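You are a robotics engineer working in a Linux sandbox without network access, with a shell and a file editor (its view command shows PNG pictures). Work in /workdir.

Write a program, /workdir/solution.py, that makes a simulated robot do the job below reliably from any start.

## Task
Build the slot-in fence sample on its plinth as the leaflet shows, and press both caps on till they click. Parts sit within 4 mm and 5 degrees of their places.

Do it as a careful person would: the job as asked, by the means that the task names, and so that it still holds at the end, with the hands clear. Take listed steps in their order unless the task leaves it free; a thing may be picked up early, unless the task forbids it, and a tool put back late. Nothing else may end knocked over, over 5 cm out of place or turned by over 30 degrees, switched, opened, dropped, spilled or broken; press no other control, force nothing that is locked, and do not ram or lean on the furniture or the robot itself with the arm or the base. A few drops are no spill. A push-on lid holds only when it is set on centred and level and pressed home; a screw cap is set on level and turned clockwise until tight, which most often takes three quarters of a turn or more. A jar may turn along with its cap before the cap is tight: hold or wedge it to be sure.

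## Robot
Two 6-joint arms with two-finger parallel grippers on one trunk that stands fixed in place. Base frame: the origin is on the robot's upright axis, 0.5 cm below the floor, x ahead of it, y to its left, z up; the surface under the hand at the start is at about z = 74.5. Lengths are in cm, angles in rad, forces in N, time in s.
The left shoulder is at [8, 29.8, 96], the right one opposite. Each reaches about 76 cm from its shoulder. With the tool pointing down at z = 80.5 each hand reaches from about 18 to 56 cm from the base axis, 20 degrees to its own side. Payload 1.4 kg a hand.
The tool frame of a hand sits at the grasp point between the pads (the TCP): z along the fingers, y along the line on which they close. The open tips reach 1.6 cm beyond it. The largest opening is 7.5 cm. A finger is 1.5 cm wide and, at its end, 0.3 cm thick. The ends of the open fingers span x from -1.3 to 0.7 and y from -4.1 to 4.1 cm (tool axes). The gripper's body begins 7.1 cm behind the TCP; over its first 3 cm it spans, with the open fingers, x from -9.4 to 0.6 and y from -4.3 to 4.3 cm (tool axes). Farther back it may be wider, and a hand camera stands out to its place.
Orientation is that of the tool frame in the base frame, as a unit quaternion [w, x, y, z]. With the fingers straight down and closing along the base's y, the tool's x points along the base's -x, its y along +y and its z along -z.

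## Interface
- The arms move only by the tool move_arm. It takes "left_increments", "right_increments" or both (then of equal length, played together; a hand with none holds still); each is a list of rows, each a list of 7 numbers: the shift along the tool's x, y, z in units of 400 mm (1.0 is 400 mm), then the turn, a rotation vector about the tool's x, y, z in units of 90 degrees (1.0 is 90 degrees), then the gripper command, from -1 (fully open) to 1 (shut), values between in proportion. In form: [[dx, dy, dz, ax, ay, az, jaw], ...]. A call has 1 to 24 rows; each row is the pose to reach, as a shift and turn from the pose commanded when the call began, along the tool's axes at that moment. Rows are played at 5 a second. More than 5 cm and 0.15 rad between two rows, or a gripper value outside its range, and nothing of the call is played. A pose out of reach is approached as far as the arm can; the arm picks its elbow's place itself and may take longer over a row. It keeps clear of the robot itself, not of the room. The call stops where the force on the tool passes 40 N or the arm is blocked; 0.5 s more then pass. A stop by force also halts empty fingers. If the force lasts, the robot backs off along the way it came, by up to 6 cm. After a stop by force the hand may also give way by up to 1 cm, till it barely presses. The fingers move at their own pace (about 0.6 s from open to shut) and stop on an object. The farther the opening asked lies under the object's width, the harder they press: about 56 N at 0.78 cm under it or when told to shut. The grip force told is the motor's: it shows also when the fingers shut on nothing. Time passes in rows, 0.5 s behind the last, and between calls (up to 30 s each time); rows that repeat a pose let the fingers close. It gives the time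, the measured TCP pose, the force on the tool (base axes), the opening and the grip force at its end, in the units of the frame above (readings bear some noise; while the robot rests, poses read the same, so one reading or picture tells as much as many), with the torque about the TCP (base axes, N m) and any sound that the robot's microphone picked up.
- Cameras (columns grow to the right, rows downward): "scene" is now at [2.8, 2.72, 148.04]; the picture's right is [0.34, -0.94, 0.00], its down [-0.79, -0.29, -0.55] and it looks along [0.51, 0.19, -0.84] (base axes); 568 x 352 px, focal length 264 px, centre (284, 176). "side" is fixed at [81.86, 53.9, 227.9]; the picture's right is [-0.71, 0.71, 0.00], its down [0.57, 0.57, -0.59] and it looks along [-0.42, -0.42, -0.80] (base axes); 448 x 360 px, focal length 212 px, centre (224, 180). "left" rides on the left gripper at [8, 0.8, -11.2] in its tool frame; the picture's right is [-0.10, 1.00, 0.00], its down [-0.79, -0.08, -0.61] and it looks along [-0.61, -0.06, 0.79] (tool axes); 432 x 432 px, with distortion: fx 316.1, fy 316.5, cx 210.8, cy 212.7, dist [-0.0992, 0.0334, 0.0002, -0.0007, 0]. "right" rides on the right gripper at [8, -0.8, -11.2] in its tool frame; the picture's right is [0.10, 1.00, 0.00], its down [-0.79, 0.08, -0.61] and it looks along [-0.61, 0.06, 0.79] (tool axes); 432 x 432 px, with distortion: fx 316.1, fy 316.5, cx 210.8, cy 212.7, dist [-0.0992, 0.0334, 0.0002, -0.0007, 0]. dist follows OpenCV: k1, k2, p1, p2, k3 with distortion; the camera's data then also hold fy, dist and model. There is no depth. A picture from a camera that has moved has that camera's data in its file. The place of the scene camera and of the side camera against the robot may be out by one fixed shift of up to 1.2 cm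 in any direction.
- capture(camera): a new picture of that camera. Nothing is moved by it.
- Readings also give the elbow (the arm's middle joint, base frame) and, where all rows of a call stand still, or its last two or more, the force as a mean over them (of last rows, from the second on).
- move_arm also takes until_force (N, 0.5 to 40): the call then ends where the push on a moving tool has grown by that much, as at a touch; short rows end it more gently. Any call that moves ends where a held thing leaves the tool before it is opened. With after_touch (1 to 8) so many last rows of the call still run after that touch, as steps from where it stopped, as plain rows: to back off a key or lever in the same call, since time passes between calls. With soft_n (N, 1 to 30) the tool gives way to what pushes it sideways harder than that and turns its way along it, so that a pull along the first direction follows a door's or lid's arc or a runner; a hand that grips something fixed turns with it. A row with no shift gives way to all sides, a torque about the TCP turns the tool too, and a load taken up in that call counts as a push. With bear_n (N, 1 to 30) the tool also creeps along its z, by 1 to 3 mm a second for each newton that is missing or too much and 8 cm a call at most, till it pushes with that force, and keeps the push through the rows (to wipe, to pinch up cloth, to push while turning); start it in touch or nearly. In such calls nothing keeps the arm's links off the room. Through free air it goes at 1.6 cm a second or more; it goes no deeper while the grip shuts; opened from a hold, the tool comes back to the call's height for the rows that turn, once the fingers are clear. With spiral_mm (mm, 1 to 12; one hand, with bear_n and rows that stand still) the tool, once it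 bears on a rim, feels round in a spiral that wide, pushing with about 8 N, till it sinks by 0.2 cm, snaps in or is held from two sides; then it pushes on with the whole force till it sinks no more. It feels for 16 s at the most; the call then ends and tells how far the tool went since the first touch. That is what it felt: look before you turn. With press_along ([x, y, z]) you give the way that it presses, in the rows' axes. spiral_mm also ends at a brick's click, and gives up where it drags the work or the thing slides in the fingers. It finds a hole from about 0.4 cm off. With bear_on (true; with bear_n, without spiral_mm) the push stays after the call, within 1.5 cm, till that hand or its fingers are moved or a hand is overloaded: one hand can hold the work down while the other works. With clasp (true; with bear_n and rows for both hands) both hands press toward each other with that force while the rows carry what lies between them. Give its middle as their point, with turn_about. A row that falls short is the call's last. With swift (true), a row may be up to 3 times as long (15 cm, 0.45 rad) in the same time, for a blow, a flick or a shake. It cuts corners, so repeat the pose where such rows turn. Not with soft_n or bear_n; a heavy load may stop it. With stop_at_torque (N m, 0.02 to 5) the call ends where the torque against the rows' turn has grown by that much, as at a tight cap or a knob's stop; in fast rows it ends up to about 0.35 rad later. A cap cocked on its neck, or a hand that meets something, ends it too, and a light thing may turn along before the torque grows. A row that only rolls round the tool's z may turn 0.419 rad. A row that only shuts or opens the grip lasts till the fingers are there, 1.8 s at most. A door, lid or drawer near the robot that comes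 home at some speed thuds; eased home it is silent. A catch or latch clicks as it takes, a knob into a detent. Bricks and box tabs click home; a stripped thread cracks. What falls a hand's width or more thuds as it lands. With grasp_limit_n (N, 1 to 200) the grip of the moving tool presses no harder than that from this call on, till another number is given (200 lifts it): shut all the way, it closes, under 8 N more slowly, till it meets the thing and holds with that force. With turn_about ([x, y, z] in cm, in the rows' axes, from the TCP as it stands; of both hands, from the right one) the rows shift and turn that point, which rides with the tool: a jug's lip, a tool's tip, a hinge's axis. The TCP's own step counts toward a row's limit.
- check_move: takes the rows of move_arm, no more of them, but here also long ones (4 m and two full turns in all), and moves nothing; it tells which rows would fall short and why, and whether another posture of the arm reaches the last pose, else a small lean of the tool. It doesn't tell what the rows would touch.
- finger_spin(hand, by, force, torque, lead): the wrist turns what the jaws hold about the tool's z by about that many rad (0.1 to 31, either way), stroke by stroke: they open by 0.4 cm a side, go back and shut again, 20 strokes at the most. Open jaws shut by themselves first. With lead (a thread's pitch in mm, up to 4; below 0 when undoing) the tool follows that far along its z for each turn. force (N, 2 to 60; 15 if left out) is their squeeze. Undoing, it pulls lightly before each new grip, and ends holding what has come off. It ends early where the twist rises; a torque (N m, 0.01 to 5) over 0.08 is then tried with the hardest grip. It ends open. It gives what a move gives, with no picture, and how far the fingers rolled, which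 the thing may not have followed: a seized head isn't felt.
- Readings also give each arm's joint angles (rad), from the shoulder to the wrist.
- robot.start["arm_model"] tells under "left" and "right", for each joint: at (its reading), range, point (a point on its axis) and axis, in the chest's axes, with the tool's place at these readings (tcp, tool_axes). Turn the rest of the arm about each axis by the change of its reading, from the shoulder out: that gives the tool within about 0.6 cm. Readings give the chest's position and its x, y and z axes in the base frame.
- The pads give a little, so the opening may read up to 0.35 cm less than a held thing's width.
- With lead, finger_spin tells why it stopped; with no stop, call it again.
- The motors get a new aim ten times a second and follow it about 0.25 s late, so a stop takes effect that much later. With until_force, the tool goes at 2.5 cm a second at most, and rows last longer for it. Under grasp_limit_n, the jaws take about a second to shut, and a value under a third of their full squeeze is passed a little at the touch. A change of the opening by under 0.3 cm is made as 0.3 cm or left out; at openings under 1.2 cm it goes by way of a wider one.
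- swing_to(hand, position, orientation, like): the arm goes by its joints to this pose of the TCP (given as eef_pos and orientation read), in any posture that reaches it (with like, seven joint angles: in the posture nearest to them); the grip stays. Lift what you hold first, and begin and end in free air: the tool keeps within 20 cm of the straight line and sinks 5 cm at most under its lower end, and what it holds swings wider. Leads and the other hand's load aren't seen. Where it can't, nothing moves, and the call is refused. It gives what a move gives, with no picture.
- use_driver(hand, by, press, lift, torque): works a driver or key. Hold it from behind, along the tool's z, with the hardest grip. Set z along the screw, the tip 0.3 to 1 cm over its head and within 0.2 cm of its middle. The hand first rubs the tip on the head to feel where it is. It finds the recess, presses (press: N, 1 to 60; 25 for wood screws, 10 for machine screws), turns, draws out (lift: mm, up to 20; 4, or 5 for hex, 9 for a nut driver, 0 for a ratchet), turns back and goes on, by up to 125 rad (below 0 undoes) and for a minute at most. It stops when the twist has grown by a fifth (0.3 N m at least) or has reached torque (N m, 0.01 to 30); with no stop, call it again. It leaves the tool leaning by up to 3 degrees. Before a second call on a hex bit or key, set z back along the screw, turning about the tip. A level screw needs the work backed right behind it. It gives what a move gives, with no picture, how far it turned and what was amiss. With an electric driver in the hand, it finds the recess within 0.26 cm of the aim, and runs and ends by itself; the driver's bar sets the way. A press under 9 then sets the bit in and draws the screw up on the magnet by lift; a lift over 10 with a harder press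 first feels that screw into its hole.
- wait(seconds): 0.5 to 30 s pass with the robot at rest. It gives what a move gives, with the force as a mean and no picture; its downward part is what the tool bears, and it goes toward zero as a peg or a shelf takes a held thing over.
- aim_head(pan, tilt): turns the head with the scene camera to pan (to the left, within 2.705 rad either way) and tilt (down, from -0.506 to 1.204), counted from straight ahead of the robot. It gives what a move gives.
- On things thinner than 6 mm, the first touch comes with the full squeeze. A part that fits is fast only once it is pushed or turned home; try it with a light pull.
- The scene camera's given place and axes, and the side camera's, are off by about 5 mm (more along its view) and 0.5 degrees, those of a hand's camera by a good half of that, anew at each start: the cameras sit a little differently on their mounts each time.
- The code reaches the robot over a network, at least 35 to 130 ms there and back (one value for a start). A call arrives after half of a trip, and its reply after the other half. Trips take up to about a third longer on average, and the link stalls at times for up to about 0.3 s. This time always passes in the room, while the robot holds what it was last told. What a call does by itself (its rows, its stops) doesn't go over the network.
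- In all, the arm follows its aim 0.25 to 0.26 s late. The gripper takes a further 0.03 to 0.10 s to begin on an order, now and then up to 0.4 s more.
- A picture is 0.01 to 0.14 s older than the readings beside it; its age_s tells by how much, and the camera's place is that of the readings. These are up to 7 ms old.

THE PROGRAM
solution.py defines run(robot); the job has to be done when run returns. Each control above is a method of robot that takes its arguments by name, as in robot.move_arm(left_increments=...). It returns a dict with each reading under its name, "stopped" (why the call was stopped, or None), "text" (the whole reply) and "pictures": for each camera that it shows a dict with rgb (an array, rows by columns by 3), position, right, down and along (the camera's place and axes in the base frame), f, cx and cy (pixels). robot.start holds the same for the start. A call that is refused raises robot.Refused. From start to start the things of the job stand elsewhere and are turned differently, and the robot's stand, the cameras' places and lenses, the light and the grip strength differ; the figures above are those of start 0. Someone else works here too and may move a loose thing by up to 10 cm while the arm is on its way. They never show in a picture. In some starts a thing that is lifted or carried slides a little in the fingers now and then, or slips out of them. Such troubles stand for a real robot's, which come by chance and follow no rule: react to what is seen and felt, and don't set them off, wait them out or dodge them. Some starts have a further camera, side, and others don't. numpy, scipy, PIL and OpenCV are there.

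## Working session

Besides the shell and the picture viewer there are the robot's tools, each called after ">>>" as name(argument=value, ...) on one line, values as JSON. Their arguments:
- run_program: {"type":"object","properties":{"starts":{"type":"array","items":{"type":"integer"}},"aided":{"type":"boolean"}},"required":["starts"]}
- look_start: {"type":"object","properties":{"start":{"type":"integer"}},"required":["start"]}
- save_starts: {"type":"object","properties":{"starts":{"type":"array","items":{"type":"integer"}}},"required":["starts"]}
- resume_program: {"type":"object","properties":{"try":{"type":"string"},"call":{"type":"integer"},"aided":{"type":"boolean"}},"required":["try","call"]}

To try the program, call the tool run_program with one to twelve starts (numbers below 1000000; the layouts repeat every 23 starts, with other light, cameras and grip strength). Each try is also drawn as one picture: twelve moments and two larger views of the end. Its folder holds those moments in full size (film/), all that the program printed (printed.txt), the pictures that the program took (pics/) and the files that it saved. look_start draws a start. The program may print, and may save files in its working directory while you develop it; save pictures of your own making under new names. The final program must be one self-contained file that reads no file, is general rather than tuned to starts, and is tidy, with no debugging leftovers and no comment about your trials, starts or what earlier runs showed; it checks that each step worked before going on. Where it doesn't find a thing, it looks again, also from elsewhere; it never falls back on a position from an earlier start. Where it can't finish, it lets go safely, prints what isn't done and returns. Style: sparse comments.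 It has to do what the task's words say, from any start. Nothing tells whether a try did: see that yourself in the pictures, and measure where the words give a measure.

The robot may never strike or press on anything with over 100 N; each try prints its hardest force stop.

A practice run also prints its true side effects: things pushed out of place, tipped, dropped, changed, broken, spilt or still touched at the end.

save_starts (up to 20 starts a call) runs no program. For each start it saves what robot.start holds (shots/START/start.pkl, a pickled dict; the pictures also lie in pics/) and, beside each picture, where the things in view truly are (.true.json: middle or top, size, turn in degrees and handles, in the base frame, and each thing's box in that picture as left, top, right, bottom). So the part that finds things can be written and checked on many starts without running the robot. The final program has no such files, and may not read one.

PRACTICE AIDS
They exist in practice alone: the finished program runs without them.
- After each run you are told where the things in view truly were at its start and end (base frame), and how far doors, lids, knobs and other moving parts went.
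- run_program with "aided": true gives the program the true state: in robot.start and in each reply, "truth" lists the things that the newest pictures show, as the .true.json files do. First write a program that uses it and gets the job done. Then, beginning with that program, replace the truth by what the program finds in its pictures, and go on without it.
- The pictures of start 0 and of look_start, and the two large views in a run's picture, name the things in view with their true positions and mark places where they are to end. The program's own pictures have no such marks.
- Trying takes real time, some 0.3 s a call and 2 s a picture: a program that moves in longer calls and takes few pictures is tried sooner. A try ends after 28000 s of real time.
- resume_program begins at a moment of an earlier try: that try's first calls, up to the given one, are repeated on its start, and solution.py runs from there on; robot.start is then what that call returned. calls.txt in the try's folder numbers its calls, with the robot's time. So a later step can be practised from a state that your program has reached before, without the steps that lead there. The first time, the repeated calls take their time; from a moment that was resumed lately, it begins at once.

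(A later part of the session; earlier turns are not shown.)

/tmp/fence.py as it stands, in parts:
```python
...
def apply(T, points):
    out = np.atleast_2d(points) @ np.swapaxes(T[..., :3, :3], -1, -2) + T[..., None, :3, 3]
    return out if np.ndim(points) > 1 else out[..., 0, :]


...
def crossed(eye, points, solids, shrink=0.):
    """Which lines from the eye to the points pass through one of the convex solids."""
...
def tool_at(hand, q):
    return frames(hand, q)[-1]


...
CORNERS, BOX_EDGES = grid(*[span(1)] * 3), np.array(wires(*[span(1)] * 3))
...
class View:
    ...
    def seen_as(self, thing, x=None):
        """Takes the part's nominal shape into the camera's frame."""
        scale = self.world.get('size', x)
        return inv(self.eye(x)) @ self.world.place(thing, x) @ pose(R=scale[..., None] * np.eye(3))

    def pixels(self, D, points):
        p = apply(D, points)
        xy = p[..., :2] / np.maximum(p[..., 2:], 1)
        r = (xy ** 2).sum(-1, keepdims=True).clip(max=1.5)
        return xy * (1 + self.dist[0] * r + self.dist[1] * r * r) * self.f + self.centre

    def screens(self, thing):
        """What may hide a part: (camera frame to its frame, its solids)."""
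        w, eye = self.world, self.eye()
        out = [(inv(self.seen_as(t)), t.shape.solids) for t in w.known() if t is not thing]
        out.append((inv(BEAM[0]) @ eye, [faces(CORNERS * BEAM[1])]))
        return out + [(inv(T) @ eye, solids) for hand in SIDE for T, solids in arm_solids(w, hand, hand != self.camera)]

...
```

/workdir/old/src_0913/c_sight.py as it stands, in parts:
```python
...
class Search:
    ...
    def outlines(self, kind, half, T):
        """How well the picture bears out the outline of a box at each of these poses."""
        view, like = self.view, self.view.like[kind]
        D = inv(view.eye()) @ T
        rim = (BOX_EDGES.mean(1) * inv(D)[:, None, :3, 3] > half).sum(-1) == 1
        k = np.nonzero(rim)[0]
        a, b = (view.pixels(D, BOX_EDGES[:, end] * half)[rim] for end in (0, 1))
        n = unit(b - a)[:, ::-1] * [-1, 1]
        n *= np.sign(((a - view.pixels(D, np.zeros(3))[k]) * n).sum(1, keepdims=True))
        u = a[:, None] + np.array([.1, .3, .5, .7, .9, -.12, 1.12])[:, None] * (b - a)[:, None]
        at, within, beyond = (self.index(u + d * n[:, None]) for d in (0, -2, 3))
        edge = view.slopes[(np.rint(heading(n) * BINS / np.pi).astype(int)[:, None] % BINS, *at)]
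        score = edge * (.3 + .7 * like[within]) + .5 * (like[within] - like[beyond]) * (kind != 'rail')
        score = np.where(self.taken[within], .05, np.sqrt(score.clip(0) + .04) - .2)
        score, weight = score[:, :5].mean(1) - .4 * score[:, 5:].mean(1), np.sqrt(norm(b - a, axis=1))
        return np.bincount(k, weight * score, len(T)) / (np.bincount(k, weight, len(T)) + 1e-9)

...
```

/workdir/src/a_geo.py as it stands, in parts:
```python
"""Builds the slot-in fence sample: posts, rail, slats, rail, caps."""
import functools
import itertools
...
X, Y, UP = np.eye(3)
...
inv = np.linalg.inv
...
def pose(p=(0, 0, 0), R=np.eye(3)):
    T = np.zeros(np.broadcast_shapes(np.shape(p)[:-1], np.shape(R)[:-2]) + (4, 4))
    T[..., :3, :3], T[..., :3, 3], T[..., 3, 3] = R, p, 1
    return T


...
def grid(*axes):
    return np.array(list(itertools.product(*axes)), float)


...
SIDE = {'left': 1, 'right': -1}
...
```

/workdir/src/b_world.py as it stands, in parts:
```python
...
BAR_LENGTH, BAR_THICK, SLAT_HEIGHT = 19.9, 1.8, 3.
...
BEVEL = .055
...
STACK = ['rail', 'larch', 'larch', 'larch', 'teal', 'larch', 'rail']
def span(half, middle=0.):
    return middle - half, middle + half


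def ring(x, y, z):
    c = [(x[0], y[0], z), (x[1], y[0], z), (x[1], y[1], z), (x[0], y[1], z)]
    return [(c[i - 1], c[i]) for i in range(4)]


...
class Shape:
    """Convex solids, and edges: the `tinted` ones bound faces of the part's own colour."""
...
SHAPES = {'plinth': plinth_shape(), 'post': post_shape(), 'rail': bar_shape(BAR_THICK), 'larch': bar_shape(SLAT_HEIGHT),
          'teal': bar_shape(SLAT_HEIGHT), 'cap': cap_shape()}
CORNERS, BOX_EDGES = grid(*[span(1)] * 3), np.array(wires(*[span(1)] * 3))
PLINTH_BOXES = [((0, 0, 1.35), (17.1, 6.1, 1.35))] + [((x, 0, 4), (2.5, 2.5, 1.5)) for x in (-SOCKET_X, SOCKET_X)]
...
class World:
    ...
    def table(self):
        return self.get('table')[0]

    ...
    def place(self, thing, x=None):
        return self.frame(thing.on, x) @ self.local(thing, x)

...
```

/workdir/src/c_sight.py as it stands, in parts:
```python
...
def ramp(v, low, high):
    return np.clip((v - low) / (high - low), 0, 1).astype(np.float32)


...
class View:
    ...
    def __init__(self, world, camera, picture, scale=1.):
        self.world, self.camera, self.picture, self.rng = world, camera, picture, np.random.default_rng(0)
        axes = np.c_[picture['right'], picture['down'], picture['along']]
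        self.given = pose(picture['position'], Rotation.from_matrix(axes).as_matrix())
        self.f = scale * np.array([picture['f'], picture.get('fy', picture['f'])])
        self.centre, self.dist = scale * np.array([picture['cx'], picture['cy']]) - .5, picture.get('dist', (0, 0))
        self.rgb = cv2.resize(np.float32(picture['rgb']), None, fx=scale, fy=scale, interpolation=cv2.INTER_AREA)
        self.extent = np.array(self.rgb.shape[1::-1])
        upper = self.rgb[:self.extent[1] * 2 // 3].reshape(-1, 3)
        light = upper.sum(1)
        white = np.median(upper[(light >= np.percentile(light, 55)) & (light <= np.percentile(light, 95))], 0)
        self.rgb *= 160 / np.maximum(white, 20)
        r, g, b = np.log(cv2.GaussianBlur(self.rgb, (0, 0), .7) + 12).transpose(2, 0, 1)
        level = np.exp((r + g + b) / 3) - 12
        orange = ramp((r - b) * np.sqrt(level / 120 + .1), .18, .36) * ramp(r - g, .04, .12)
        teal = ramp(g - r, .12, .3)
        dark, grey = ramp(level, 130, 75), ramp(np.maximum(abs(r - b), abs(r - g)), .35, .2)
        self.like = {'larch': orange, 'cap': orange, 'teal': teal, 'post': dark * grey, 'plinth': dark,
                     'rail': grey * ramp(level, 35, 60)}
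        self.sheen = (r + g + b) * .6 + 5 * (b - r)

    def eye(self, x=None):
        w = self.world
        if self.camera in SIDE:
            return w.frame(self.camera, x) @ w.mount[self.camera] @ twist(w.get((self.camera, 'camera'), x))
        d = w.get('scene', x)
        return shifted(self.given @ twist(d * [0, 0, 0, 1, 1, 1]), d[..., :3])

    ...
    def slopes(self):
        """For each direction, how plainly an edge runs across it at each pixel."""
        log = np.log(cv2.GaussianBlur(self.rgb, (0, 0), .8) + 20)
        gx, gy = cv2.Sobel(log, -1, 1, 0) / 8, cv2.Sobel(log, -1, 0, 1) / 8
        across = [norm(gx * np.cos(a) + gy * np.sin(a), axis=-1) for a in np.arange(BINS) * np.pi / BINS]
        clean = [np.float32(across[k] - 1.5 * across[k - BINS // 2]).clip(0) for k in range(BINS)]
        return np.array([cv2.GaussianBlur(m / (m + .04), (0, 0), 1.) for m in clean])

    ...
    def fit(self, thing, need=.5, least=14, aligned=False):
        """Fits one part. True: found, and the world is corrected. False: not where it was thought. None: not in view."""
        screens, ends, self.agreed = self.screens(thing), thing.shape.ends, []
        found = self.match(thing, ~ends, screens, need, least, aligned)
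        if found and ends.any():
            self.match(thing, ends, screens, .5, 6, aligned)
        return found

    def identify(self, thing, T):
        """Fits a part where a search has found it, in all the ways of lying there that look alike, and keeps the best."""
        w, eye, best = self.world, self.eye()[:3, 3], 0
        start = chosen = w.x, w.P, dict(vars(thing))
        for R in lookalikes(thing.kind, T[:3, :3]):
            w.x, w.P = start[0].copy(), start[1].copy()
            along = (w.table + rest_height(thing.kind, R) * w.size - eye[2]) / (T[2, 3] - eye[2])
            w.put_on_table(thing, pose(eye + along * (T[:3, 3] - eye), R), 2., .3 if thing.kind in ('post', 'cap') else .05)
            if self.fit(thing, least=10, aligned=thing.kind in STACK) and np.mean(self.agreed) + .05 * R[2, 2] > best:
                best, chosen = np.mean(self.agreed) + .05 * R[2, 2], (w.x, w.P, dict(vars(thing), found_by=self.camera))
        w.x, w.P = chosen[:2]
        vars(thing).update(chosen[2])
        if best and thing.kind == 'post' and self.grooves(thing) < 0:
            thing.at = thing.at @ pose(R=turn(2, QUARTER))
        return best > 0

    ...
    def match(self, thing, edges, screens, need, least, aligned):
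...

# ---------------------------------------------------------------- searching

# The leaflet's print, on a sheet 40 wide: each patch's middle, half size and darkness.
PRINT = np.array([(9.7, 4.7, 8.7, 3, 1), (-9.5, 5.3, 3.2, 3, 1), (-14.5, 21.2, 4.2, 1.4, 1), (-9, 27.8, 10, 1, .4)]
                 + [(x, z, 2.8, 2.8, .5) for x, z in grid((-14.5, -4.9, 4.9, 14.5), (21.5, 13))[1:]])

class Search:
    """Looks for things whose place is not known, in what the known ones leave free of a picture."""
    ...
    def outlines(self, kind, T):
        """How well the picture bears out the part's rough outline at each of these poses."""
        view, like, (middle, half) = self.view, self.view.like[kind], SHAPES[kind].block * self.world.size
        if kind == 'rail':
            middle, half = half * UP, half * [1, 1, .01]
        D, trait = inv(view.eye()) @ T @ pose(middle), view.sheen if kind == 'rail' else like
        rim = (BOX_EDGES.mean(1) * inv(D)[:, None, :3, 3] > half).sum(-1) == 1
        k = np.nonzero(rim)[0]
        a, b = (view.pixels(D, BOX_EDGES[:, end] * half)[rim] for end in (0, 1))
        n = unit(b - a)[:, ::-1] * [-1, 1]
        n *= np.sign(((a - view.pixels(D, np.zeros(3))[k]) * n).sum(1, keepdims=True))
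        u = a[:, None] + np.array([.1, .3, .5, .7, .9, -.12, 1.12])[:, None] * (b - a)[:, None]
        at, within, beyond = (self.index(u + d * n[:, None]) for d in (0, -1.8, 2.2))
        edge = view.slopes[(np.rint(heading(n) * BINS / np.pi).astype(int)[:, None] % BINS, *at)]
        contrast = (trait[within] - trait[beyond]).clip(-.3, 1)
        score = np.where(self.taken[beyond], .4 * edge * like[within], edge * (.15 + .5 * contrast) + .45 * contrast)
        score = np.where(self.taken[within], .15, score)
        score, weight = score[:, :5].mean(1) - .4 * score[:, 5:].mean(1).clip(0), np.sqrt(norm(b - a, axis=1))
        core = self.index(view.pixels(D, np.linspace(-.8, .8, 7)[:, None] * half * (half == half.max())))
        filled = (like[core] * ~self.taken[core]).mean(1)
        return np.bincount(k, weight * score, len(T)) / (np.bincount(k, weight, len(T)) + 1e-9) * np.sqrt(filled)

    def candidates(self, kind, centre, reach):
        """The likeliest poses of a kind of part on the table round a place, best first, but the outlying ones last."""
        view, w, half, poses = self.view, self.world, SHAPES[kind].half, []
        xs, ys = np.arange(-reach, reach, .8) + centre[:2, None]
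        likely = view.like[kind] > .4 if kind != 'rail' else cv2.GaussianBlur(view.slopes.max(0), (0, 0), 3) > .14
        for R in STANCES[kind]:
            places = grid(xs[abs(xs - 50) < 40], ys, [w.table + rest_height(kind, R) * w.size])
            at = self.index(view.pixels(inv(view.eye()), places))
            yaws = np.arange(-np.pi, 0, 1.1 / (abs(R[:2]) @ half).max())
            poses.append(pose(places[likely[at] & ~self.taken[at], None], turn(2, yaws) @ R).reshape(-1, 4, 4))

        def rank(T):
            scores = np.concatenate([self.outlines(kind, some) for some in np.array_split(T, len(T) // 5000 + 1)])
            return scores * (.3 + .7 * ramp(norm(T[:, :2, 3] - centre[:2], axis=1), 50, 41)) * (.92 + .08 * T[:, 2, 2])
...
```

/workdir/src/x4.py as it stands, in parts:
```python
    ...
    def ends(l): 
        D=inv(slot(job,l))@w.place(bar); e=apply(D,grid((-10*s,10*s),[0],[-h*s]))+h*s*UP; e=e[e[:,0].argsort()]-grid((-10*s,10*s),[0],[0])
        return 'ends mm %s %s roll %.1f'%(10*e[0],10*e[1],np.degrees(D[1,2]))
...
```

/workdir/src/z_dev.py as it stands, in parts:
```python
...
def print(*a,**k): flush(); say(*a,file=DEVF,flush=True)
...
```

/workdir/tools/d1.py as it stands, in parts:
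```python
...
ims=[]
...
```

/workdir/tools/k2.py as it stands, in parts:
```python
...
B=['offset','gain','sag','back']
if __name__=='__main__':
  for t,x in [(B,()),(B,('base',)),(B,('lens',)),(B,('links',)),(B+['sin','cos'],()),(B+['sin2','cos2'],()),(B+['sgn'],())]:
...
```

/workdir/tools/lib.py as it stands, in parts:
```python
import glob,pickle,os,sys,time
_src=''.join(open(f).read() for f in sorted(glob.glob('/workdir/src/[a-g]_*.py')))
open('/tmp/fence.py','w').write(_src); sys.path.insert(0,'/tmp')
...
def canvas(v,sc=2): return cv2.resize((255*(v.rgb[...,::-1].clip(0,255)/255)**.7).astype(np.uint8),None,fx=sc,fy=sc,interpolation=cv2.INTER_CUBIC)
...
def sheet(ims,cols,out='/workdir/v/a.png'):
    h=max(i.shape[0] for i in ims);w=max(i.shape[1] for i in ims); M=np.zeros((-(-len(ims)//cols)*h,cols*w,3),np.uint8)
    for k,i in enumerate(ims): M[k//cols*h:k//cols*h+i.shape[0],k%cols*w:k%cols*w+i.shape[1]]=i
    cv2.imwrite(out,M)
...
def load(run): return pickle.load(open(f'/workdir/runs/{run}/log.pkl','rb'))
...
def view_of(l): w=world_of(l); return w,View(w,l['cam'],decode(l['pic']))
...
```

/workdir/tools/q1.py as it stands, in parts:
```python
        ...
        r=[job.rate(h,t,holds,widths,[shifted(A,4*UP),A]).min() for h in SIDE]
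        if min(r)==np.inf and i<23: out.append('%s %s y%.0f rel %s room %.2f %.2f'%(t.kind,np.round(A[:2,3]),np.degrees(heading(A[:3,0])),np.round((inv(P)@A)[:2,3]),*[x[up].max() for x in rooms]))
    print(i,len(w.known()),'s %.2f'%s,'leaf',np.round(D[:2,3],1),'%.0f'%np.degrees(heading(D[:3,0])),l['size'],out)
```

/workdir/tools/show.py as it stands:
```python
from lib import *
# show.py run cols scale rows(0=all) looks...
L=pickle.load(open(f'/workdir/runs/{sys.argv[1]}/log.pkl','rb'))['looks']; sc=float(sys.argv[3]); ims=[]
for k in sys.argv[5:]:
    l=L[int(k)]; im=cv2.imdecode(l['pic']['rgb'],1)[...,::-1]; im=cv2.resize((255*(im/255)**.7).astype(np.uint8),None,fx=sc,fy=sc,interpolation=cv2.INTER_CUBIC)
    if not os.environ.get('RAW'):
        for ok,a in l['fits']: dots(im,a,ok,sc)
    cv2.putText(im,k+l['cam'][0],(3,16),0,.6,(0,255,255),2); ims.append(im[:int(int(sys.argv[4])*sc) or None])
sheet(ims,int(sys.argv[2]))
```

```bash
cd /workdir/runs && cat > ../tools/seg.sh <<'EOF'
#!/bin/bash
# seg.sh run step [width]: the dev log of one step
awk "/^CHECKPOINT p$2 /{f=1;next} /^CHECKPOINT/{f=0} f" /workdir/runs/$1/dev.txt | grep -v '^  look [0-9]* @ [0-9]* s ' | sed -E 's/ +/ /g; s/\| (plinth|post) n[0-9]+ s[0-9.]+ [0-9.]+ z[0-9]( \+!? n[0-9]+ s[0-9.]+ [0-9.]+ z[0-9]+)?/P/g' | cut -c1-${3:-150}
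EOF
chmod +x ../tools/seg.sh; ../tools/seg.sh 025_start1 2 | head -32; ../tools/seg.sh 025_start1 8 | head -22
```

```text
 look 30 @ 97 r P P | rail! n120 s1.0 0.28 z0 | rail! n120 s1.0 0.42 z0 | rail! n120 s1.0 0.34 z0 | rail n120 s1.0 0.71 z0 + n18 s1.0 0.78 z0
inspect rail off mm [-3.14 0.71 -0.17] deg [ 0. -0. 0.] 
fetch rail [ 51.6 -16.16 74.28] cost 2.22 right tip -0 [ 40.5 -10.93 84.02]
 look 31 @ 99 r P | rail n106 s5.8 0.95 z0 +! n10 s3.9 0.40 z0
 look 32 @ 101 r P | rail n108 s10.2 0.97 z0 + n12 s4.0 0.92 z0
 took rail right off [-0.13 0.11 0.11] opening 1.68 1.6555200724029333
 look 33 @ 108 l | rail n44 s7.4 0.95 z2 + n12 s7.8 1.00 z1
 look 34 @ 110 l | rail n66 s5.1 0.94 z1 + n14 s2.1 1.00 z0
 took rail left off [ 0.02 0.04 -0.1 ] opening 1.68 1.6555200724029333
low [1. 1. 0.] grip left [-0. 1. 0. 4.05 -0.76 -0. ]
 look 35 @ 120 r P P P
TROUBLE the rail is not made out in the hand
low [1. 1. 0.] grip left [-0. 1. 0. 4.05 -0.76 -0. ]
 look 36 @ 125 r P P P
TROUBLE the rail is not made out in the hand
 look 38 @ 138 l P | rail! n115 s1.0 0.25 z0 | rail! n118 s1.0 0.26 z0 | rail! n114 s1.0 0.25 z0 | rail! n118 s1.0 0.21 z0 | rail! n109 s1.0 0.14 z1 |
 seek rail [40.33 46.8 74.29] 0.42 None None
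 seek rail [40.64 45.02 74.29] 0.37 None None
 seek rail [39.69 50.95 74.29] 0.32 None None
 seek rail [40.68 44.16 74.29] 0.34 None None
 seek rail [40.59 44.5 74.29] 0.34 None None
 seek rail [41.01 43.9 74.29] 0.32 None None
 seek rail [41.13 39.74 74.29] 0.26 None None
 seek rail [40.83 44.55 74.29] 0.29 None None
 seek rail [40.52 45.17 74.29] 0.38 None None
TROUBLE the rail is not where it was thought
 seek rail [40.26 49.55 74.29] 0.54 table [ 0. -0. 1.]
 look 40 @ 143 l P | rail! n120 s1.0 0.47 z0 | rail! n120 s1.0 0.29 z0 | rail! n120 s1.0 0.40 z0 | rail! n120 s1.0 0.46 z0 | rail! n120 s1.0 0.49 z0
 seek rail [40.09 46.82 74.29] 0.36 None None
 seek rail [41.29 40.34 74.29] 0.27 None None
 seek rail [37.49 46.75 74.29] 0.27 None None
 seek rail [39.39 50.51 74.29] 0.27 None None
 look 101 @ 396 l P P | rail! n120 s1.0 0.45 z0 | rail! n120 s1.0 0.40 z0 | rail n120 s1.0 0.55 z0 +! n18 s1.0 0.17 z0
inspect rail off mm [-0.02 -0.34 -0.06] deg [ 0. -0. -0.45] 
fetch rail [41.04 41.57 74.29] cost 1.49 left tip -0 None
 look 102 @ 398 l | rail n78 s5.3 0.73 z0 + n7 s27.2 1.00 z5
 look 103 @ 400 l | rail n83 s7.0 0.87 z0 + n12 s4.6 0.75 z0
 took rail left off [ 0.05 0.12 -0.05] opening 1.68 1.6535989034462768
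low [ 1. -1. 0.] grip left [ 0.5 -0. -0.87 -4.67 -0. 0.94]
 look 104 @ 409 r P P P | rail n67 s3.9 0.78 z3 + n37 s7.4 0.85 z4
 obs off mm [-4.72 0.7 2.59] deg [ 0.52 3.79 -1.01]
 entered 0.68 off mm [ 2.62 -0.36 -7.6 ] deg [ 0.58 -0.45 -0.32]
 look 105 @ 413 r P P P | rail n58 s2.7 0.78 z9 +! n25 s2.2 0.33 z0
DEPTH rail 0.31 off mm [ 3.44 0.6 -6.62] deg [ 0.38 -2.03 -0.49] true [55.9, 17.2, 98.1] y-67.0 t3
TROUBLE the rail did not go in
low [ 1. -1. 0.] grip left [ 0.54 -0. -0.84 -4.43 -0.04 0.45]
 look 106 @ 420 r P P P | rail n62 s1.9 0.77 z4 + n27 s5.4 0.85 z4
 obs off mm [ 0.27 -1.18 0.94] deg [-0.09 2.62 0.87]
 entered 0.07 off mm [ 4.21 -1.22 -2.81] deg [ 0.42 -1.19 -0.34]
 look 107 @ 424 r P P | rail n55 s2.0 0.69 z4 + n24 s1.5 0.64 z0
DEPTH rail -0.05 off mm [ 4.12 -1.13 -3.25] deg [ 0.27 -2.19 0.01] true [55.9, 17.1, 98.3] y-68.0 t5
TROUBLE the rail did not go in
low [ 1. -1. 0.] grip left [ 0.56 -0.01 -0.83 -4.45 0.04 0.24]
 look 108 @ 431 r P P P | rail n60 s2.4 0.73 z6 + n41 s5.8 0.59 z0
```

```bash
cd /workdir/tools && export OMP_NUM_THREADS=1 && python show.py 025_start1 3 1.2 0 35 38 101 103 104 107
```

```text
(no output)
```

View /workdir/v/a.png

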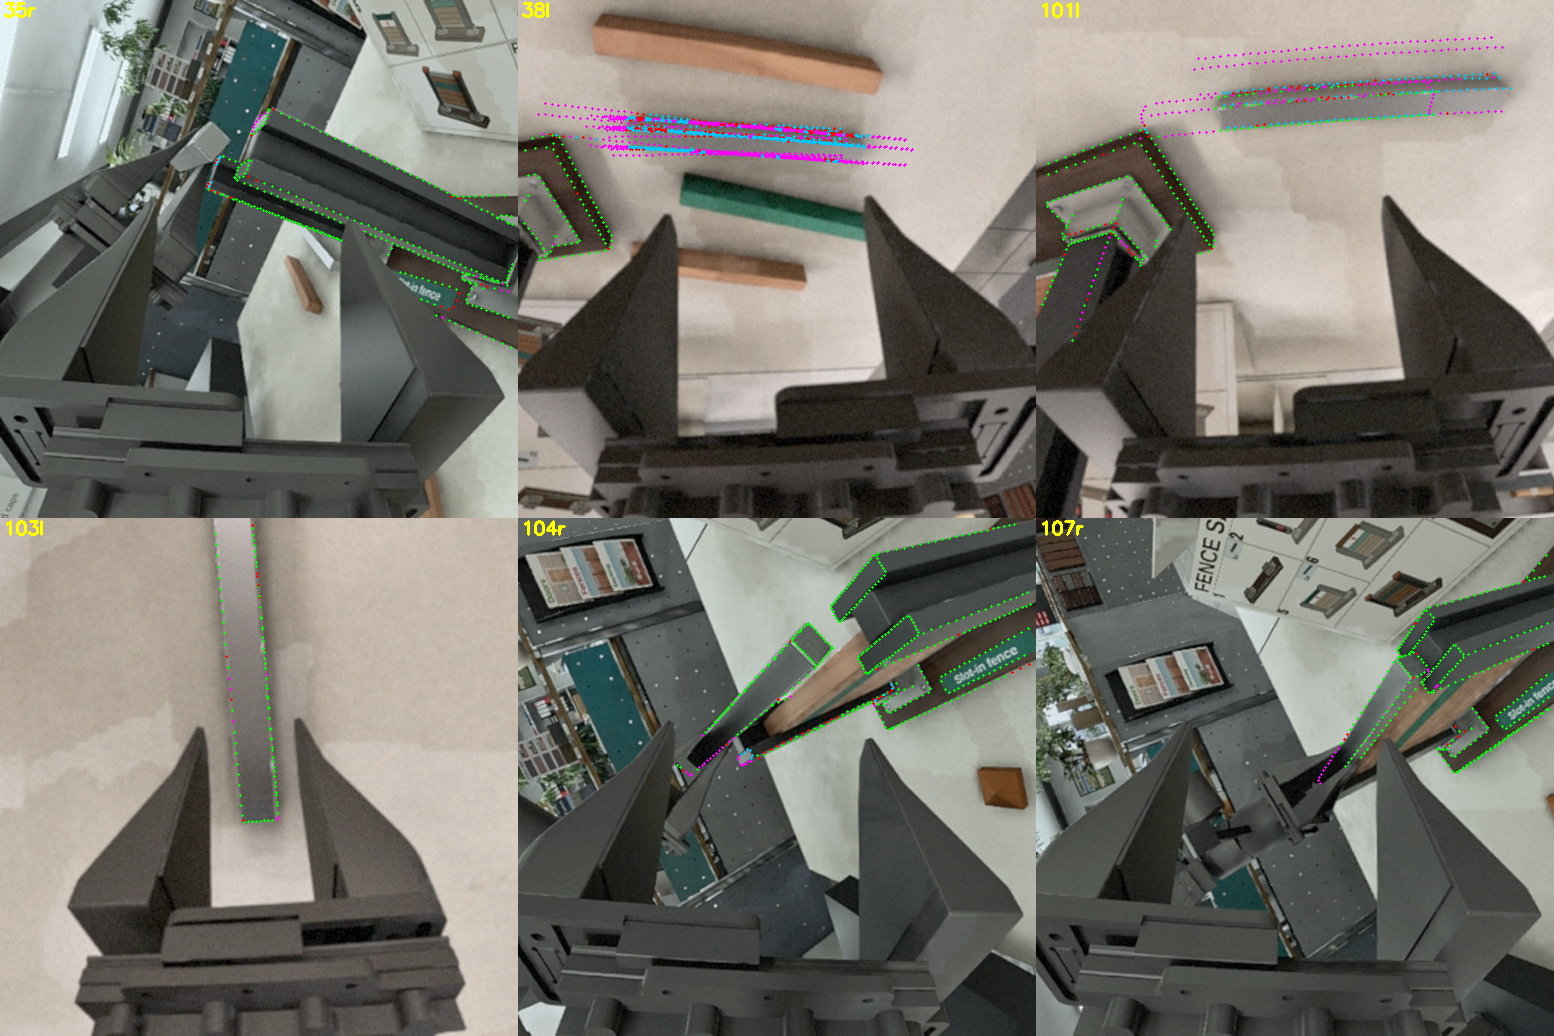

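```bash
cd /workdir/runs && ../tools/seg.sh 025_start0 7 110 | grep -v seek | head -24; ../tools/seg.sh 025_start0 8 110| grep -v seek | head -36; grep -nE "^(320|321|333|334|384|385|403|404)\b" 025_start0/calls.txt | cut -c1-200; head -3 025_start0/calls.txt; cd ../tools; export OMP_NUM_THREADS=1; python - <<'EOF'
from lib import *
L=load('025_start0')
for m in L['moves']:
    if m['n'] in (319,320,321,332,333,334,383,384,385,402,403,404): print(m['n'],m['h'],len(m['aims']),m['op'],m['F'],tool_at(m['h'],m['q'])[:3,3],m['clock'])
EOF
```

```text
 look 87 @ 313 l | larch n119 s1.0 1.00 z0 + n34 s1.0 1.00 z4 | larch! n117 s1.0 0.49 z0
inspect larch off mm [-1.98 -2.81 -0.02] deg [-0. 0.03 0.13] 
fetch larch [45.09 58.4 76.03] cost 1.39 left tip -0 None
 look 88 @ 315 l | larch n98 s6.9 0.99 z0 + n13 s3.7 0.77 z1
 look 89 @ 317 l | larch n71 s13.1 0.72 z0 + n15 s1.7 0.93 z2
 took larch left off [0.06 0.11 0.01] opening 1.71 1.6613742839915542
 ! 321 stopped in row 6 (left hand): the held thing left the tool; the commanded pose is now the measured one 
TROUBLE the left arm was stopped: stopped in row 6 (left hand): the held thing left the tool; the commanded po
 look 91 @ 327 l | larch n120 s1.0 0.95 z0 + n26 s1.0 0.54 z1 | larch n120 s1.0 1.00 z0 + n28 s1.0 1.00 z3
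inspect larch off mm [-1.75 0.01 2.84] deg [-0. 0.03 -0.01] 
fetch larch [46.74 61.43 75.44] cost 2.29 left tip -0 None
 look 92 @ 329 l | larch n76 s9.3 1.00 z1 + n42 s16.0 1.00 z0
 look 93 @ 331 l | larch n67 s9.2 1.00 z1 + n45 s6.7 1.00 z0
 took larch left off [ 0.02 -0.03 -0.16] opening 2.87 2.8409664977859954
 ! 334 stopped in row 4 (left hand): the held thing left the tool; the commanded pose is now the measured one 
TROUBLE the left arm was stopped: stopped in row 4 (left hand): the held thing left the tool; the commanded po
 look 95 @ 340 l | larch n107 s1.0 0.50 z0 + n20 s1.0 0.75 z1 | larch n104 s1.0 1.00 z0 + n21 s1.0 0.90 z2
inspect larch off mm [-0.46 0.03 0.95] deg [-0. -0.16 -0.01] 
fetch larch [47.21 60.98 75.44] cost 1.63 left tip -10 None
 look 96 @ 342 l | larch n100 s5.2 0.94 z0 + n12 s5.8 1.00 z0
 look 97 @ 344 l | larch n103 s7.8 0.93 z0 + n17 s2.6 1.00 z0
 took larch left off [ 0.08 0.01 -0. ] opening 2.9 2.8409522875438062
low [1. 1. 0.] grip left [-0. -1. 0. -0.23 1.2 -0. ]
 look 98 @ 353 r P P | larch n51 s6.6 0.84 z1 + n55 s5.3 0.82 z1
 look 103 @ 378 l P P | rail n120 s1.0 0.74 z0 + n20 s1.0 0.85 z1
inspect rail off mm [-0.68 0.76 -0.02] deg [ 0. -0. 0.23] 
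fetch rail [35.39 51.68 75.43] cost 1.42 left tip -0 None
 look 104 @ 380 l | rail n113 s6.8 0.90 z0
 look 105 @ 382 l | rail n99 s7.3 0.78 z0
 took rail left off [-0.07 0.01 -0.13] opening 1.71 1.6602701892416623
 ! 385 stopped in row 4 (left hand): the held thing left the tool; the commanded pose is now the measured one 
TROUBLE the left arm was stopped: stopped in row 4 (left hand): the held thing left the tool; the commanded po
 look 107 @ 392 l P | rail! n112 s1.0 0.45 z0 | rail! n117 s1.0 0.39 z0 | rail! n113 s1.0 0.40 z0 | rail! n101
TROUBLE the rail is not where it was thought
 look 109 @ 397 l | rail n120 s1.0 0.65 z0 + n17 s1.0 0.59 z0
inspect rail off mm [50.01 0.14 0. ] deg [-0. 0. 0.13] 
fetch rail [34.96 52.03 75.42] cost 1.43 left tip -0 None
 look 110 @ 399 l | rail n116 s5.5 0.92 z0 + n8 s8.3 1.00 z0
 look 111 @ 401 l | rail n98 s7.3 0.91 z0
 took rail left off [ 0.09 0.03 -0.17] opening 1.71 1.6605210875843355
 ! 404 stopped in row 4 (left hand): the held thing left the tool; the commanded pose is now the measured one 
TROUBLE the left arm was stopped: stopped in row 4 (left hand): the held thing left the tool; the commanded po
 look 113 @ 410 l P P | rail n118 s1.0 0.59 z0 + n22 s1.0 1.00 z0
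inspect rail off mm [-50.97 0.62 0.02] deg [ 0. 0.01 -0.33] 
fetch rail [35.02 51.45 75.43] cost 1.43 left tip -0 None
 look 114 @ 412 l | rail n115 s5.3 0.92 z0 + n8 s8.3 1.00 z0
 look 115 @ 414 l | rail n97 s7.5 0.94 z0
 took rail left off [ 0.04 0.07 -0.16] opening 1.71 1.66043436770431
low [-1. -1. 0.] grip left [ 0.5 0. -0.86 1.22 0. 1.06]
 look 116 @ 423 r P P P
TROUBLE the rail is not made out in the hand
go left 1 2.7975483075786793 1.6891141297220131
TROUBLE the left arm finds no free way
 look 118 @ 437 l P | rail n120 s1.0 0.93 z0 + n17 s1.0 1.00 z0
inspect rail off mm [-2.34 1.7 -0.02] deg [ 0. -0. -0.4] 
fetch rail [27.02 32.57 75.42] cost 1.43 left tip -0 None
 look 119 @ 439 l | rail n117 s6.4 0.97 z0
 look 120 @ 441 l | rail n98 s7.4 0.93 z0
 took rail left off [-0. 0.35 0.05] opening 1.71 1.6605691733166528
low [-1. -1. 0.] grip left [-0.5 -0. -0.86 -1.25 0. 0.85]
320:320 727.7 s move_arm
321:321 729.8 s move_arm
333:333 750.1 s move_arm
334:334 751.7 s move_arm
384:384 848.4 s move_arm
385:385 849.6 s move_arm
403:403 881.8 s move_arm
404:404 883.4 s move_arm
1 0.8 s swing_to
2 4.2 s move_arm
3 4.9 s swing_to
319 left 2 1.71 [-1.4, -1.2, -0.7] [45.139 61.723 76.687] 726.4
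320 left 4 1.71 [0.4, -0.9, -1.7] [45.236 61.89  80.945] 727.7
321 left 38 0.0 [-1.1, 0.4, -0.5] [48.507 60.378 93.193] 729.8
332 left 5 4.6 [-1.2, -0.4, 0.6] [48.107 58.99  76.877] 748.4
333 left 2 2.87 [4.3, 2.3, 4.2] [48.167 58.996 76.907] 750.1
334 left 4 0.0 [-0.9, 0.2, -0.5] [48.367 59.113 81.614] 751.7
383 left 6 3.5 [0.4, -0.7, 2.5] [35.142 53.291 76.355] 847.2
384 left 2 1.71 [0.5, -1.7, 3.5] [35.141 53.313 76.344] 848.4
385 left 4 0.0 [0.1, -0.9, -1.6] [35.347 53.363 80.62 ] 849.6
402 left 6 3.48 [-1.1, 2.6, 6.2] [35.399 51.233 76.423] 880.6
403 left 2 1.71 [-1.1, -0.2, 2.2] [35.262 51.076 76.388] 881.8
404 left 4 0.0 [-0.3, 0.0, -0.9] [35.415 51.021 80.53 ] 883.4
```

```bash
cd /workdir/tools && cat d1.py d4.py; export OMP_NUM_THREADS=1; python - <<'EOF'
from lib import *
L=load('025_start1')['looks']; print([t for t in L[101]['truth'] if 'rail' in t['name']])
EOF
ls ../runs | tr '\n' ' ' | tail -c 600; du -sh ../runs; df -h /workdir | tail -1
```

```text
from lib import *
import fence,io,contextlib
D=pickle.load(open('det.pkl','rb'))
ims=[]
for k in map(int,sys.argv[1:]) if sys.argv[1:] else sorted(D):
    l=D[k][0]; w,v=view_of(l); w1=world_of(D[k][-1]); out=[]; t0=time.time()
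    job=Keeper.__new__(Keeper); job.world=w; w.fixtures=[MAST,BEAM]
    o=io.StringIO()
    with contextlib.redirect_stdout(o): job.seek(v)
    if os.environ.get('V'): print(o.getvalue())
    if sys.argv[1:]: ims.append(overlay(v,1.6)[:480,120:790]); cv2.putText(ims[-1],str(k),(3,16),0,.6,(0,0,255),2); sheet(ims,3)
    lines=o.getvalue().splitlines(); sc={}
    for a in lines: sc.setdefault(a.split()[1],[]).append(a.split(']')[1].split()[0][1:]+('' if 'table' in a else '!'))
    d0=(w.place(w.plinth)-w1.place(w1.plinth))[:2,3]
    for kind in sc:
        e=[]
        for t in w1.known(kind):
            c=[w.place(a) for a in w.known(kind)]
            if not c: e.append('MISS'); continue
            T=min(c,key=lambda T:norm((T-w1.place(t))[:2,3]-d0)); d=norm((T-w1.place(t))[:2,3]-d0); a=abs(np.degrees(wrap(heading(T[:,0])-heading(w1.place(t)[:,0]),{'cap':QUARTER,'plinth':2*np.pi}.get(kind,np.pi))))
            if d>1.3 or a>8 and kind!="post" or T[2,2]<.9: e.append('<%.1f,%.0f%s>'%(d,a,'F'*(T[2,2]<.9).item()))
        out.append(kind[:2]+' '+' '.join(sc[kind])+''.join(e))
    c=[t for a in D[k] for t in a['truth'] if 'leaflet' in t['name']]
    if c: T,h=w.fixtures[2]; out.append('leaf %.1f %.0f %.1f'%(norm((T@pose([0,-5,0]))[:2,3]-d0-c[0]['centre'][:2]),np.degrees(heading(T[:,0]))-c[0]['yaw'],h[0]*40/20.4-c[0]['size'][0]))
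    print(k,' | '.join(out[:6]),'%.1fs'%(time.time()-t0),flush=True)
from lib import *
D=pickle.load(open('det.pkl','rb')); R={}; t0=time.time(); n=0
for k in sorted(D)[int(sys.argv[1])::2]:
  out=[]
  for j,l in enumerate(D[k][2:]):
    w0,v=view_of(l); w1=world_of(D[k][-1])
    for i,t1 in enumerate(w1.things):
        if i==0 or not t1.on: continue
        t=w0.things[i]; Dm=v.seen_as(t); P=CORNERS*t.shape.half; u=v.pixels(Dm,P)
        if u.min()<5 or (u>v.extent-5).any() or any(crossed(T[:3,3],apply(T@Dm,P),s).sum()>1 for T,s in v.screens(t)): continue
        w,v2=view_of(l); t=w.things[i]; T=w1.place(t1); t.on=None; S=Search(v2); n+=1
        ok=any(v2.identify(t,T) for T in S.candidates(t.kind,T[:3,3],5))
        if ok: E=inv(T)@w.place(t); a=abs(np.degrees(wrap(heading(E[:,0]),QUARTER if t.kind=='cap' else np.pi)))
        out.append(t.kind[0]+('%d'%(100*S.score)+('<%d: %.1f %.1f %.0f%s>'%(j,E[0,3],E[1,3],a,'F'*int(E[2,2]<.9)) if norm(E[:2,3])>.8 or a>6 or E[2,2]<.9 else '') if ok else 'X%d'%j))
  print(k,' '.join(out))
print((time.time()-t0)/n)
[{'name': 'fence rail', 'centre': [41.0, 45.5, 74.5], 'size': [19.3, 1.7, 1.7], 'yaw': -81.0, 'tilt': 0, 'foot_top_z': [73.6, 75.4]}, {'name': 'fence rail', 'centre': [55.8, 17.3, 80.0], 'size': [19.3, 1.7, 1.7], 'yaw': -68.0, 'tilt': 90, 'foot_top_z': [79.2, 80.9]}]
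004_start0 005_start0 006_start0 007_start0 007_start6 008_start0 009_start0 010_start0 011_start0 012_start0 013_start0 014_start0 015_start0 016_start0 017_start0 018_start0 019_start0 020_start0 021_start0 022_start23 022_start24 022_start25 022_start26 023_start27 023_start28 023_start29 023_start30 023_start31 023_start32 023_start33 023_start34 023_start35 023_start36 023_start37 023_start38 024_start16 024_start17 024_start18 024_start19 024_start20 024_start21 024_start22 025_start0 025_start1 025_start2 025_start3 025_start4 025_start5 885M	../runs
/dev/vda        252G  2.5G   79G   4% /
```

```bash
cd /workdir/tools && export OMP_NUM_THREADS=1 && cat > r0.py <<'EOF'
from lib import *
# collects hand-camera pictures of whole rails on the table: (look, index of thing, best guess of pose)
out=[]
def inview(v,t):
    Dm=v.seen_as(t); P=CORNERS*t.shape.half; u=v.pixels(Dm,P)
    return not(u.min()<5 or (u>v.extent-5).any() or any(crossed(T[:3,3],apply(T@Dm,P),s).sum()>1 for T,s in v.screens(t)))
D=pickle.load(open('det.pkl','rb'))
for k in sorted(D):
    for j,l in enumerate(D[k][2:]):
        w,v=view_of(l)
        for i,t in enumerate(w.things):
            if t.kind=='rail' and t.on and inview(v,t): out.append(('d%d.%d'%(k,j),l,i))
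for run in sorted(glob.glob('/workdir/runs/0[2-9]*/log.pkl')):
    name=run.split('/')[-2]
    if name<'025': continue
    for j,l in enumerate(load(name)['looks']):
        if l['cam']!='scene' and any(n.startswith('| rail') and ' s1.0 ' in n for n in l['notes'][:6]):
            w,v=view_of(l)
            for i,t in enumerate(w.things):
                if t.kind=='rail' and t.on=='table' and inview(v,t): out.append((name[1:3]+'s'+name[9:]+'.%d'%j,l,i))
pickle.dump(out,open('rails.pkl','wb')); print(len(out))
EOF
python r0.py && cat > r1.py <<'EOF'
from lib import *
S=pickle.load(open('rails.pkl','rb')); ims=[]
def strip(v,t,im,sc):
    a,b=v.pixels(v.seen_as(t),np.array([[-10,0,0],[10,0,0.]]))*sc; d=(b-a)/200; n=np.array([-d[1],d[0]])
    M=np.c_[d,n,(a+b)/2-150*d-32*n]; return cv2.warpAffine(im,M,(300,64),flags=cv2.WARP_INVERSE_MAP|cv2.INTER_AREA)
if __name__=='__main__':
  for name,l,i in S:
    w,v=view_of(l); im=strip(v,w.things[i],canvas(v,1),1); cv2.putText(im,name,(1,9),0,.35,(0,0,255),1); ims.append(im)
  sheet(ims,5)
EOF
python r1.py
```

```text
68
```

View /workdir/v/a.png

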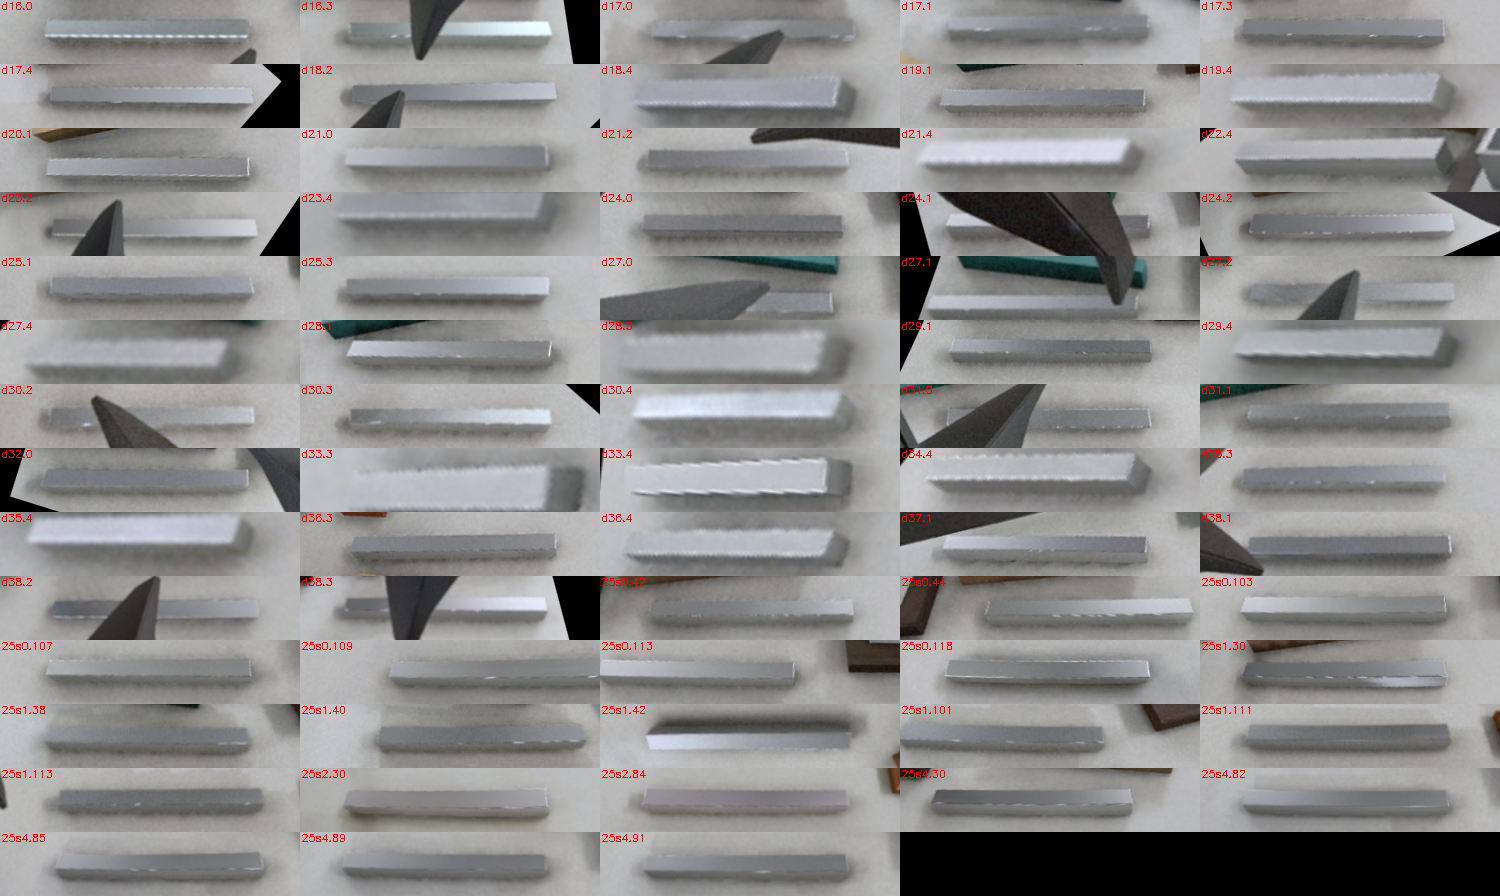

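```bash
cd /workdir/tools && export OMP_NUM_THREADS=1 && cat > r2.py <<'EOF'
from r1 import *
for name,l,i in S[::2]+S[-13::2]:
    w,v=view_of(l); r,g,b=np.log(cv2.GaussianBlur(v.rgb,(0,0),1.)+12).transpose(2,0,1)
    im=strip(v,w.things[i],np.uint8(np.dstack([(100+(b-r)*1500).clip(0,255)]*3)),1); cv2.putText(im,name,(1,9),0,.35,(0,0,255),1); ims.append(im)
sheet(ims[:40],5)
EOF
python r2.py
```

```text
(no output)
```

View /workdir/v/a.png

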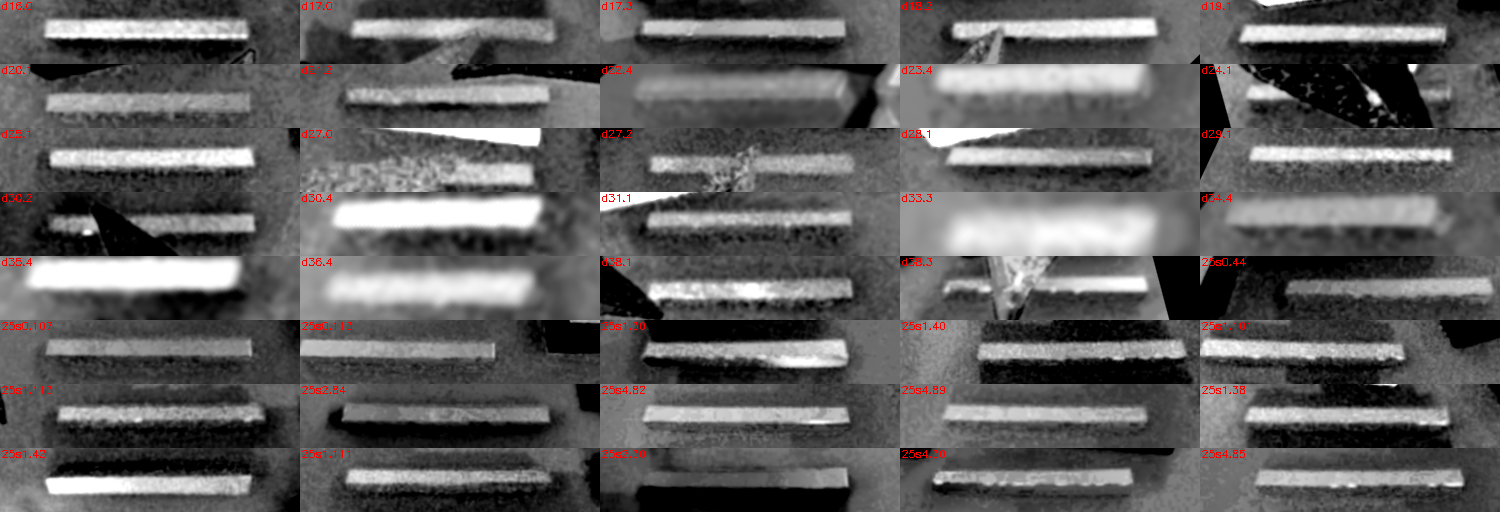

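```bash
cd /workdir && python - <<'EOF'
def sub(p,*pairs):
    p='/workdir/src/'+p; s=open(p).read()
    for a,b in zip(pairs[::2],pairs[1::2]):
        assert s.count(a)==1,(p,a,s.count(a)); s=s.replace(a,b)
    open(p,'w').write(s)
open('/workdir/tools/ed.py','w').write('''def sub(p,*pairs):
    p='/workdir/src/'+p; s=open(p).read()
    for a,b in zip(pairs[::2],pairs[1::2]):
        assert s.count(a)==1,(p,a,s.count(a)); s=s.replace(a,b)
    open(p,'w').write(s)
''')
sub('a_geo.py',"import functools","import copy\nimport functools")
sub('b_world.py',"CORNERS, BOX_EDGES =","""RAIL_FACE = span(BAR_LENGTH / 2), span(BAR_THICK / 2 - BEVEL)
RAIL_TOP = Shape([grid(*RAIL_FACE, span(.01, BAR_THICK / 2 - BEVEL))], ring(*RAIL_FACE, BAR_THICK / 2 - BEVEL))
CORNERS, BOX_EDGES =""")
sub('c_sight.py',"""        self.sheen = (r + g + b) * .6 + 5 * (b - r)
""","""        self.blueness = b - r

    @functools.cached_property
    def sheen(self):
        \"\"\"This view with only the bluish sheen left in it that sets a lying rail's top apart from the table.\"\"\"
        view, near = copy.copy(self), self.f[0] * (1. if self.camera in SIDE else .3)
        tint = cv2.GaussianBlur(128 + 600 * self.blueness, (0, 0), near / 400).clip(0, 255)
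        tint = (tint - cv2.medianBlur(np.uint8(tint), int(near / 2.5) | 1)).clip(-10, 60)
        view.rgb, view.like = np.dstack([40 + tint] * 3), {'rail': ramp(tint, 4, 22) * self.like['rail']}
        vars(view).pop('slopes', None)
        return view
""",
"""        screens, ends, self.agreed = self.screens(thing), thing.shape.ends, []
        found = self.match(thing, ~ends, screens, need, least, aligned)
        if found and ends.any():
            self.match(thing, ends, screens, .5, 6, aligned)
        return found
""","""        view, screens, self.agreed[:] = self, self.screens(thing), []
        if (thing.kind, thing.on) == ('rail', 'table'):
            view, thing = self.sheen, copy.copy(thing)
            thing.shape = RAIL_TOP
        found = view.match(thing, ~thing.shape.ends, screens, need, least, aligned)
        if found and thing.shape.ends.any():
            view.match(thing, thing.shape.ends, screens, .5, 6, aligned)
        return found
""",
"        self.world, self.camera, self.picture, self.rng = world, camera, picture, np.random.default_rng(0)\n",
"        self.world, self.camera, self.picture = world, camera, picture\n        self.rng, self.agreed = np.random.default_rng(0), []\n",
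"""            if self.fit(thing, least=10, aligned=thing.kind in STACK) and np.mean(self.agreed) + .05 * R[2, 2] > best:
""","""            found = self.fit(thing, .75 if thing is w.plinth else .5, 10, aligned=thing.kind in STACK)
            if found and np.mean(self.agreed) + .05 * R[2, 2] > best:
""",
"""        view, like, (middle, half) = self.view, self.view.like[kind], SHAPES[kind].block * self.world.size
        if kind == 'rail':
            middle, half = half * UP, half * [1, 1, .01]
        D, trait = inv(view.eye()) @ T @ pose(middle), view.sheen if kind == 'rail' else like
""","""        view, shape = (self.view.sheen, RAIL_TOP) if kind == 'rail' else (self.view, SHAPES[kind])
        like, (middle, half) = view.like[kind], shape.block * self.world.size
        D = inv(view.eye()) @ T @ pose(middle)
""",
"(trait[within] - trait[beyond])","(like[within] - like[beyond])",
"np.linspace(-.8, .8, 7)[:, None] * half * (half == half.max())","np.linspace(-.8, .8, 7)[:, None] * half.clip(max=9) * (half == half.max())",
"        likely = view.like[kind] > .4 if kind != 'rail' else cv2.GaussianBlur(view.slopes.max(0), (0, 0), 3) > .14\n",
"        likely = (view.sheen if kind == 'rail' else view).like[kind] > .4\n",
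"\n\n\n\n# ---------------------------------------------------------------- searching","\n\n# ---------------------------------------------------------------- searching")
EOF
cd tools; export OMP_NUM_THREADS=1; cat > r3.py <<'EOF'
from r1 import *
out=[]
for name,l,i in S:
    w,v=view_of(l); t=w.things[i]; T=w.place(t); t.on=None; Se=Search(v)
    ok=any(v.identify(t,G) for G in Se.candidates('rail',T[:3,3],5))
    if not ok: t.on='table'
    im=np.uint8((v.sheen.rgb*2.5).clip(0,255))
    for p in v.pixels(v.seen_as(t),RAIL_TOP.edges[:,0]): cv2.circle(im,tuple(np.round(p).astype(int)),1,(0,255,0) if ok else (0,0,255),-1)
    im=strip(v,t,im,1)[10:54]; cv2.putText(im,name+(' %.2f %.2f'%(Se.score,np.mean(v.agreed)) if ok else ' X'),(1,9),0,.35,(0,255,255),1); ims.append(im)
sheet(ims,5)
EOF
python r3.py & python d1.py | sed -E 's/\| po.*\| ra/| ra/' ; wait
```

```text
Traceback (most recent call last):
  File "/workdir/tools/d1.py", line 9, in <module>
    with contextlib.redirect_stdout(o): job.seek(v)
                                        ~~~~~~~~^^^
  File "/tmp/fence.py", line 1287, in seek
    if any((camera, k) == (view.camera, kind) and norm(p - T[:3, 3]) < 3 for camera, k, p in self.ruled_out):
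                                                                                             ^^^^^^^^^^^^^^
AttributeError: 'Keeper' object has no attribute 'ruled_out'
```

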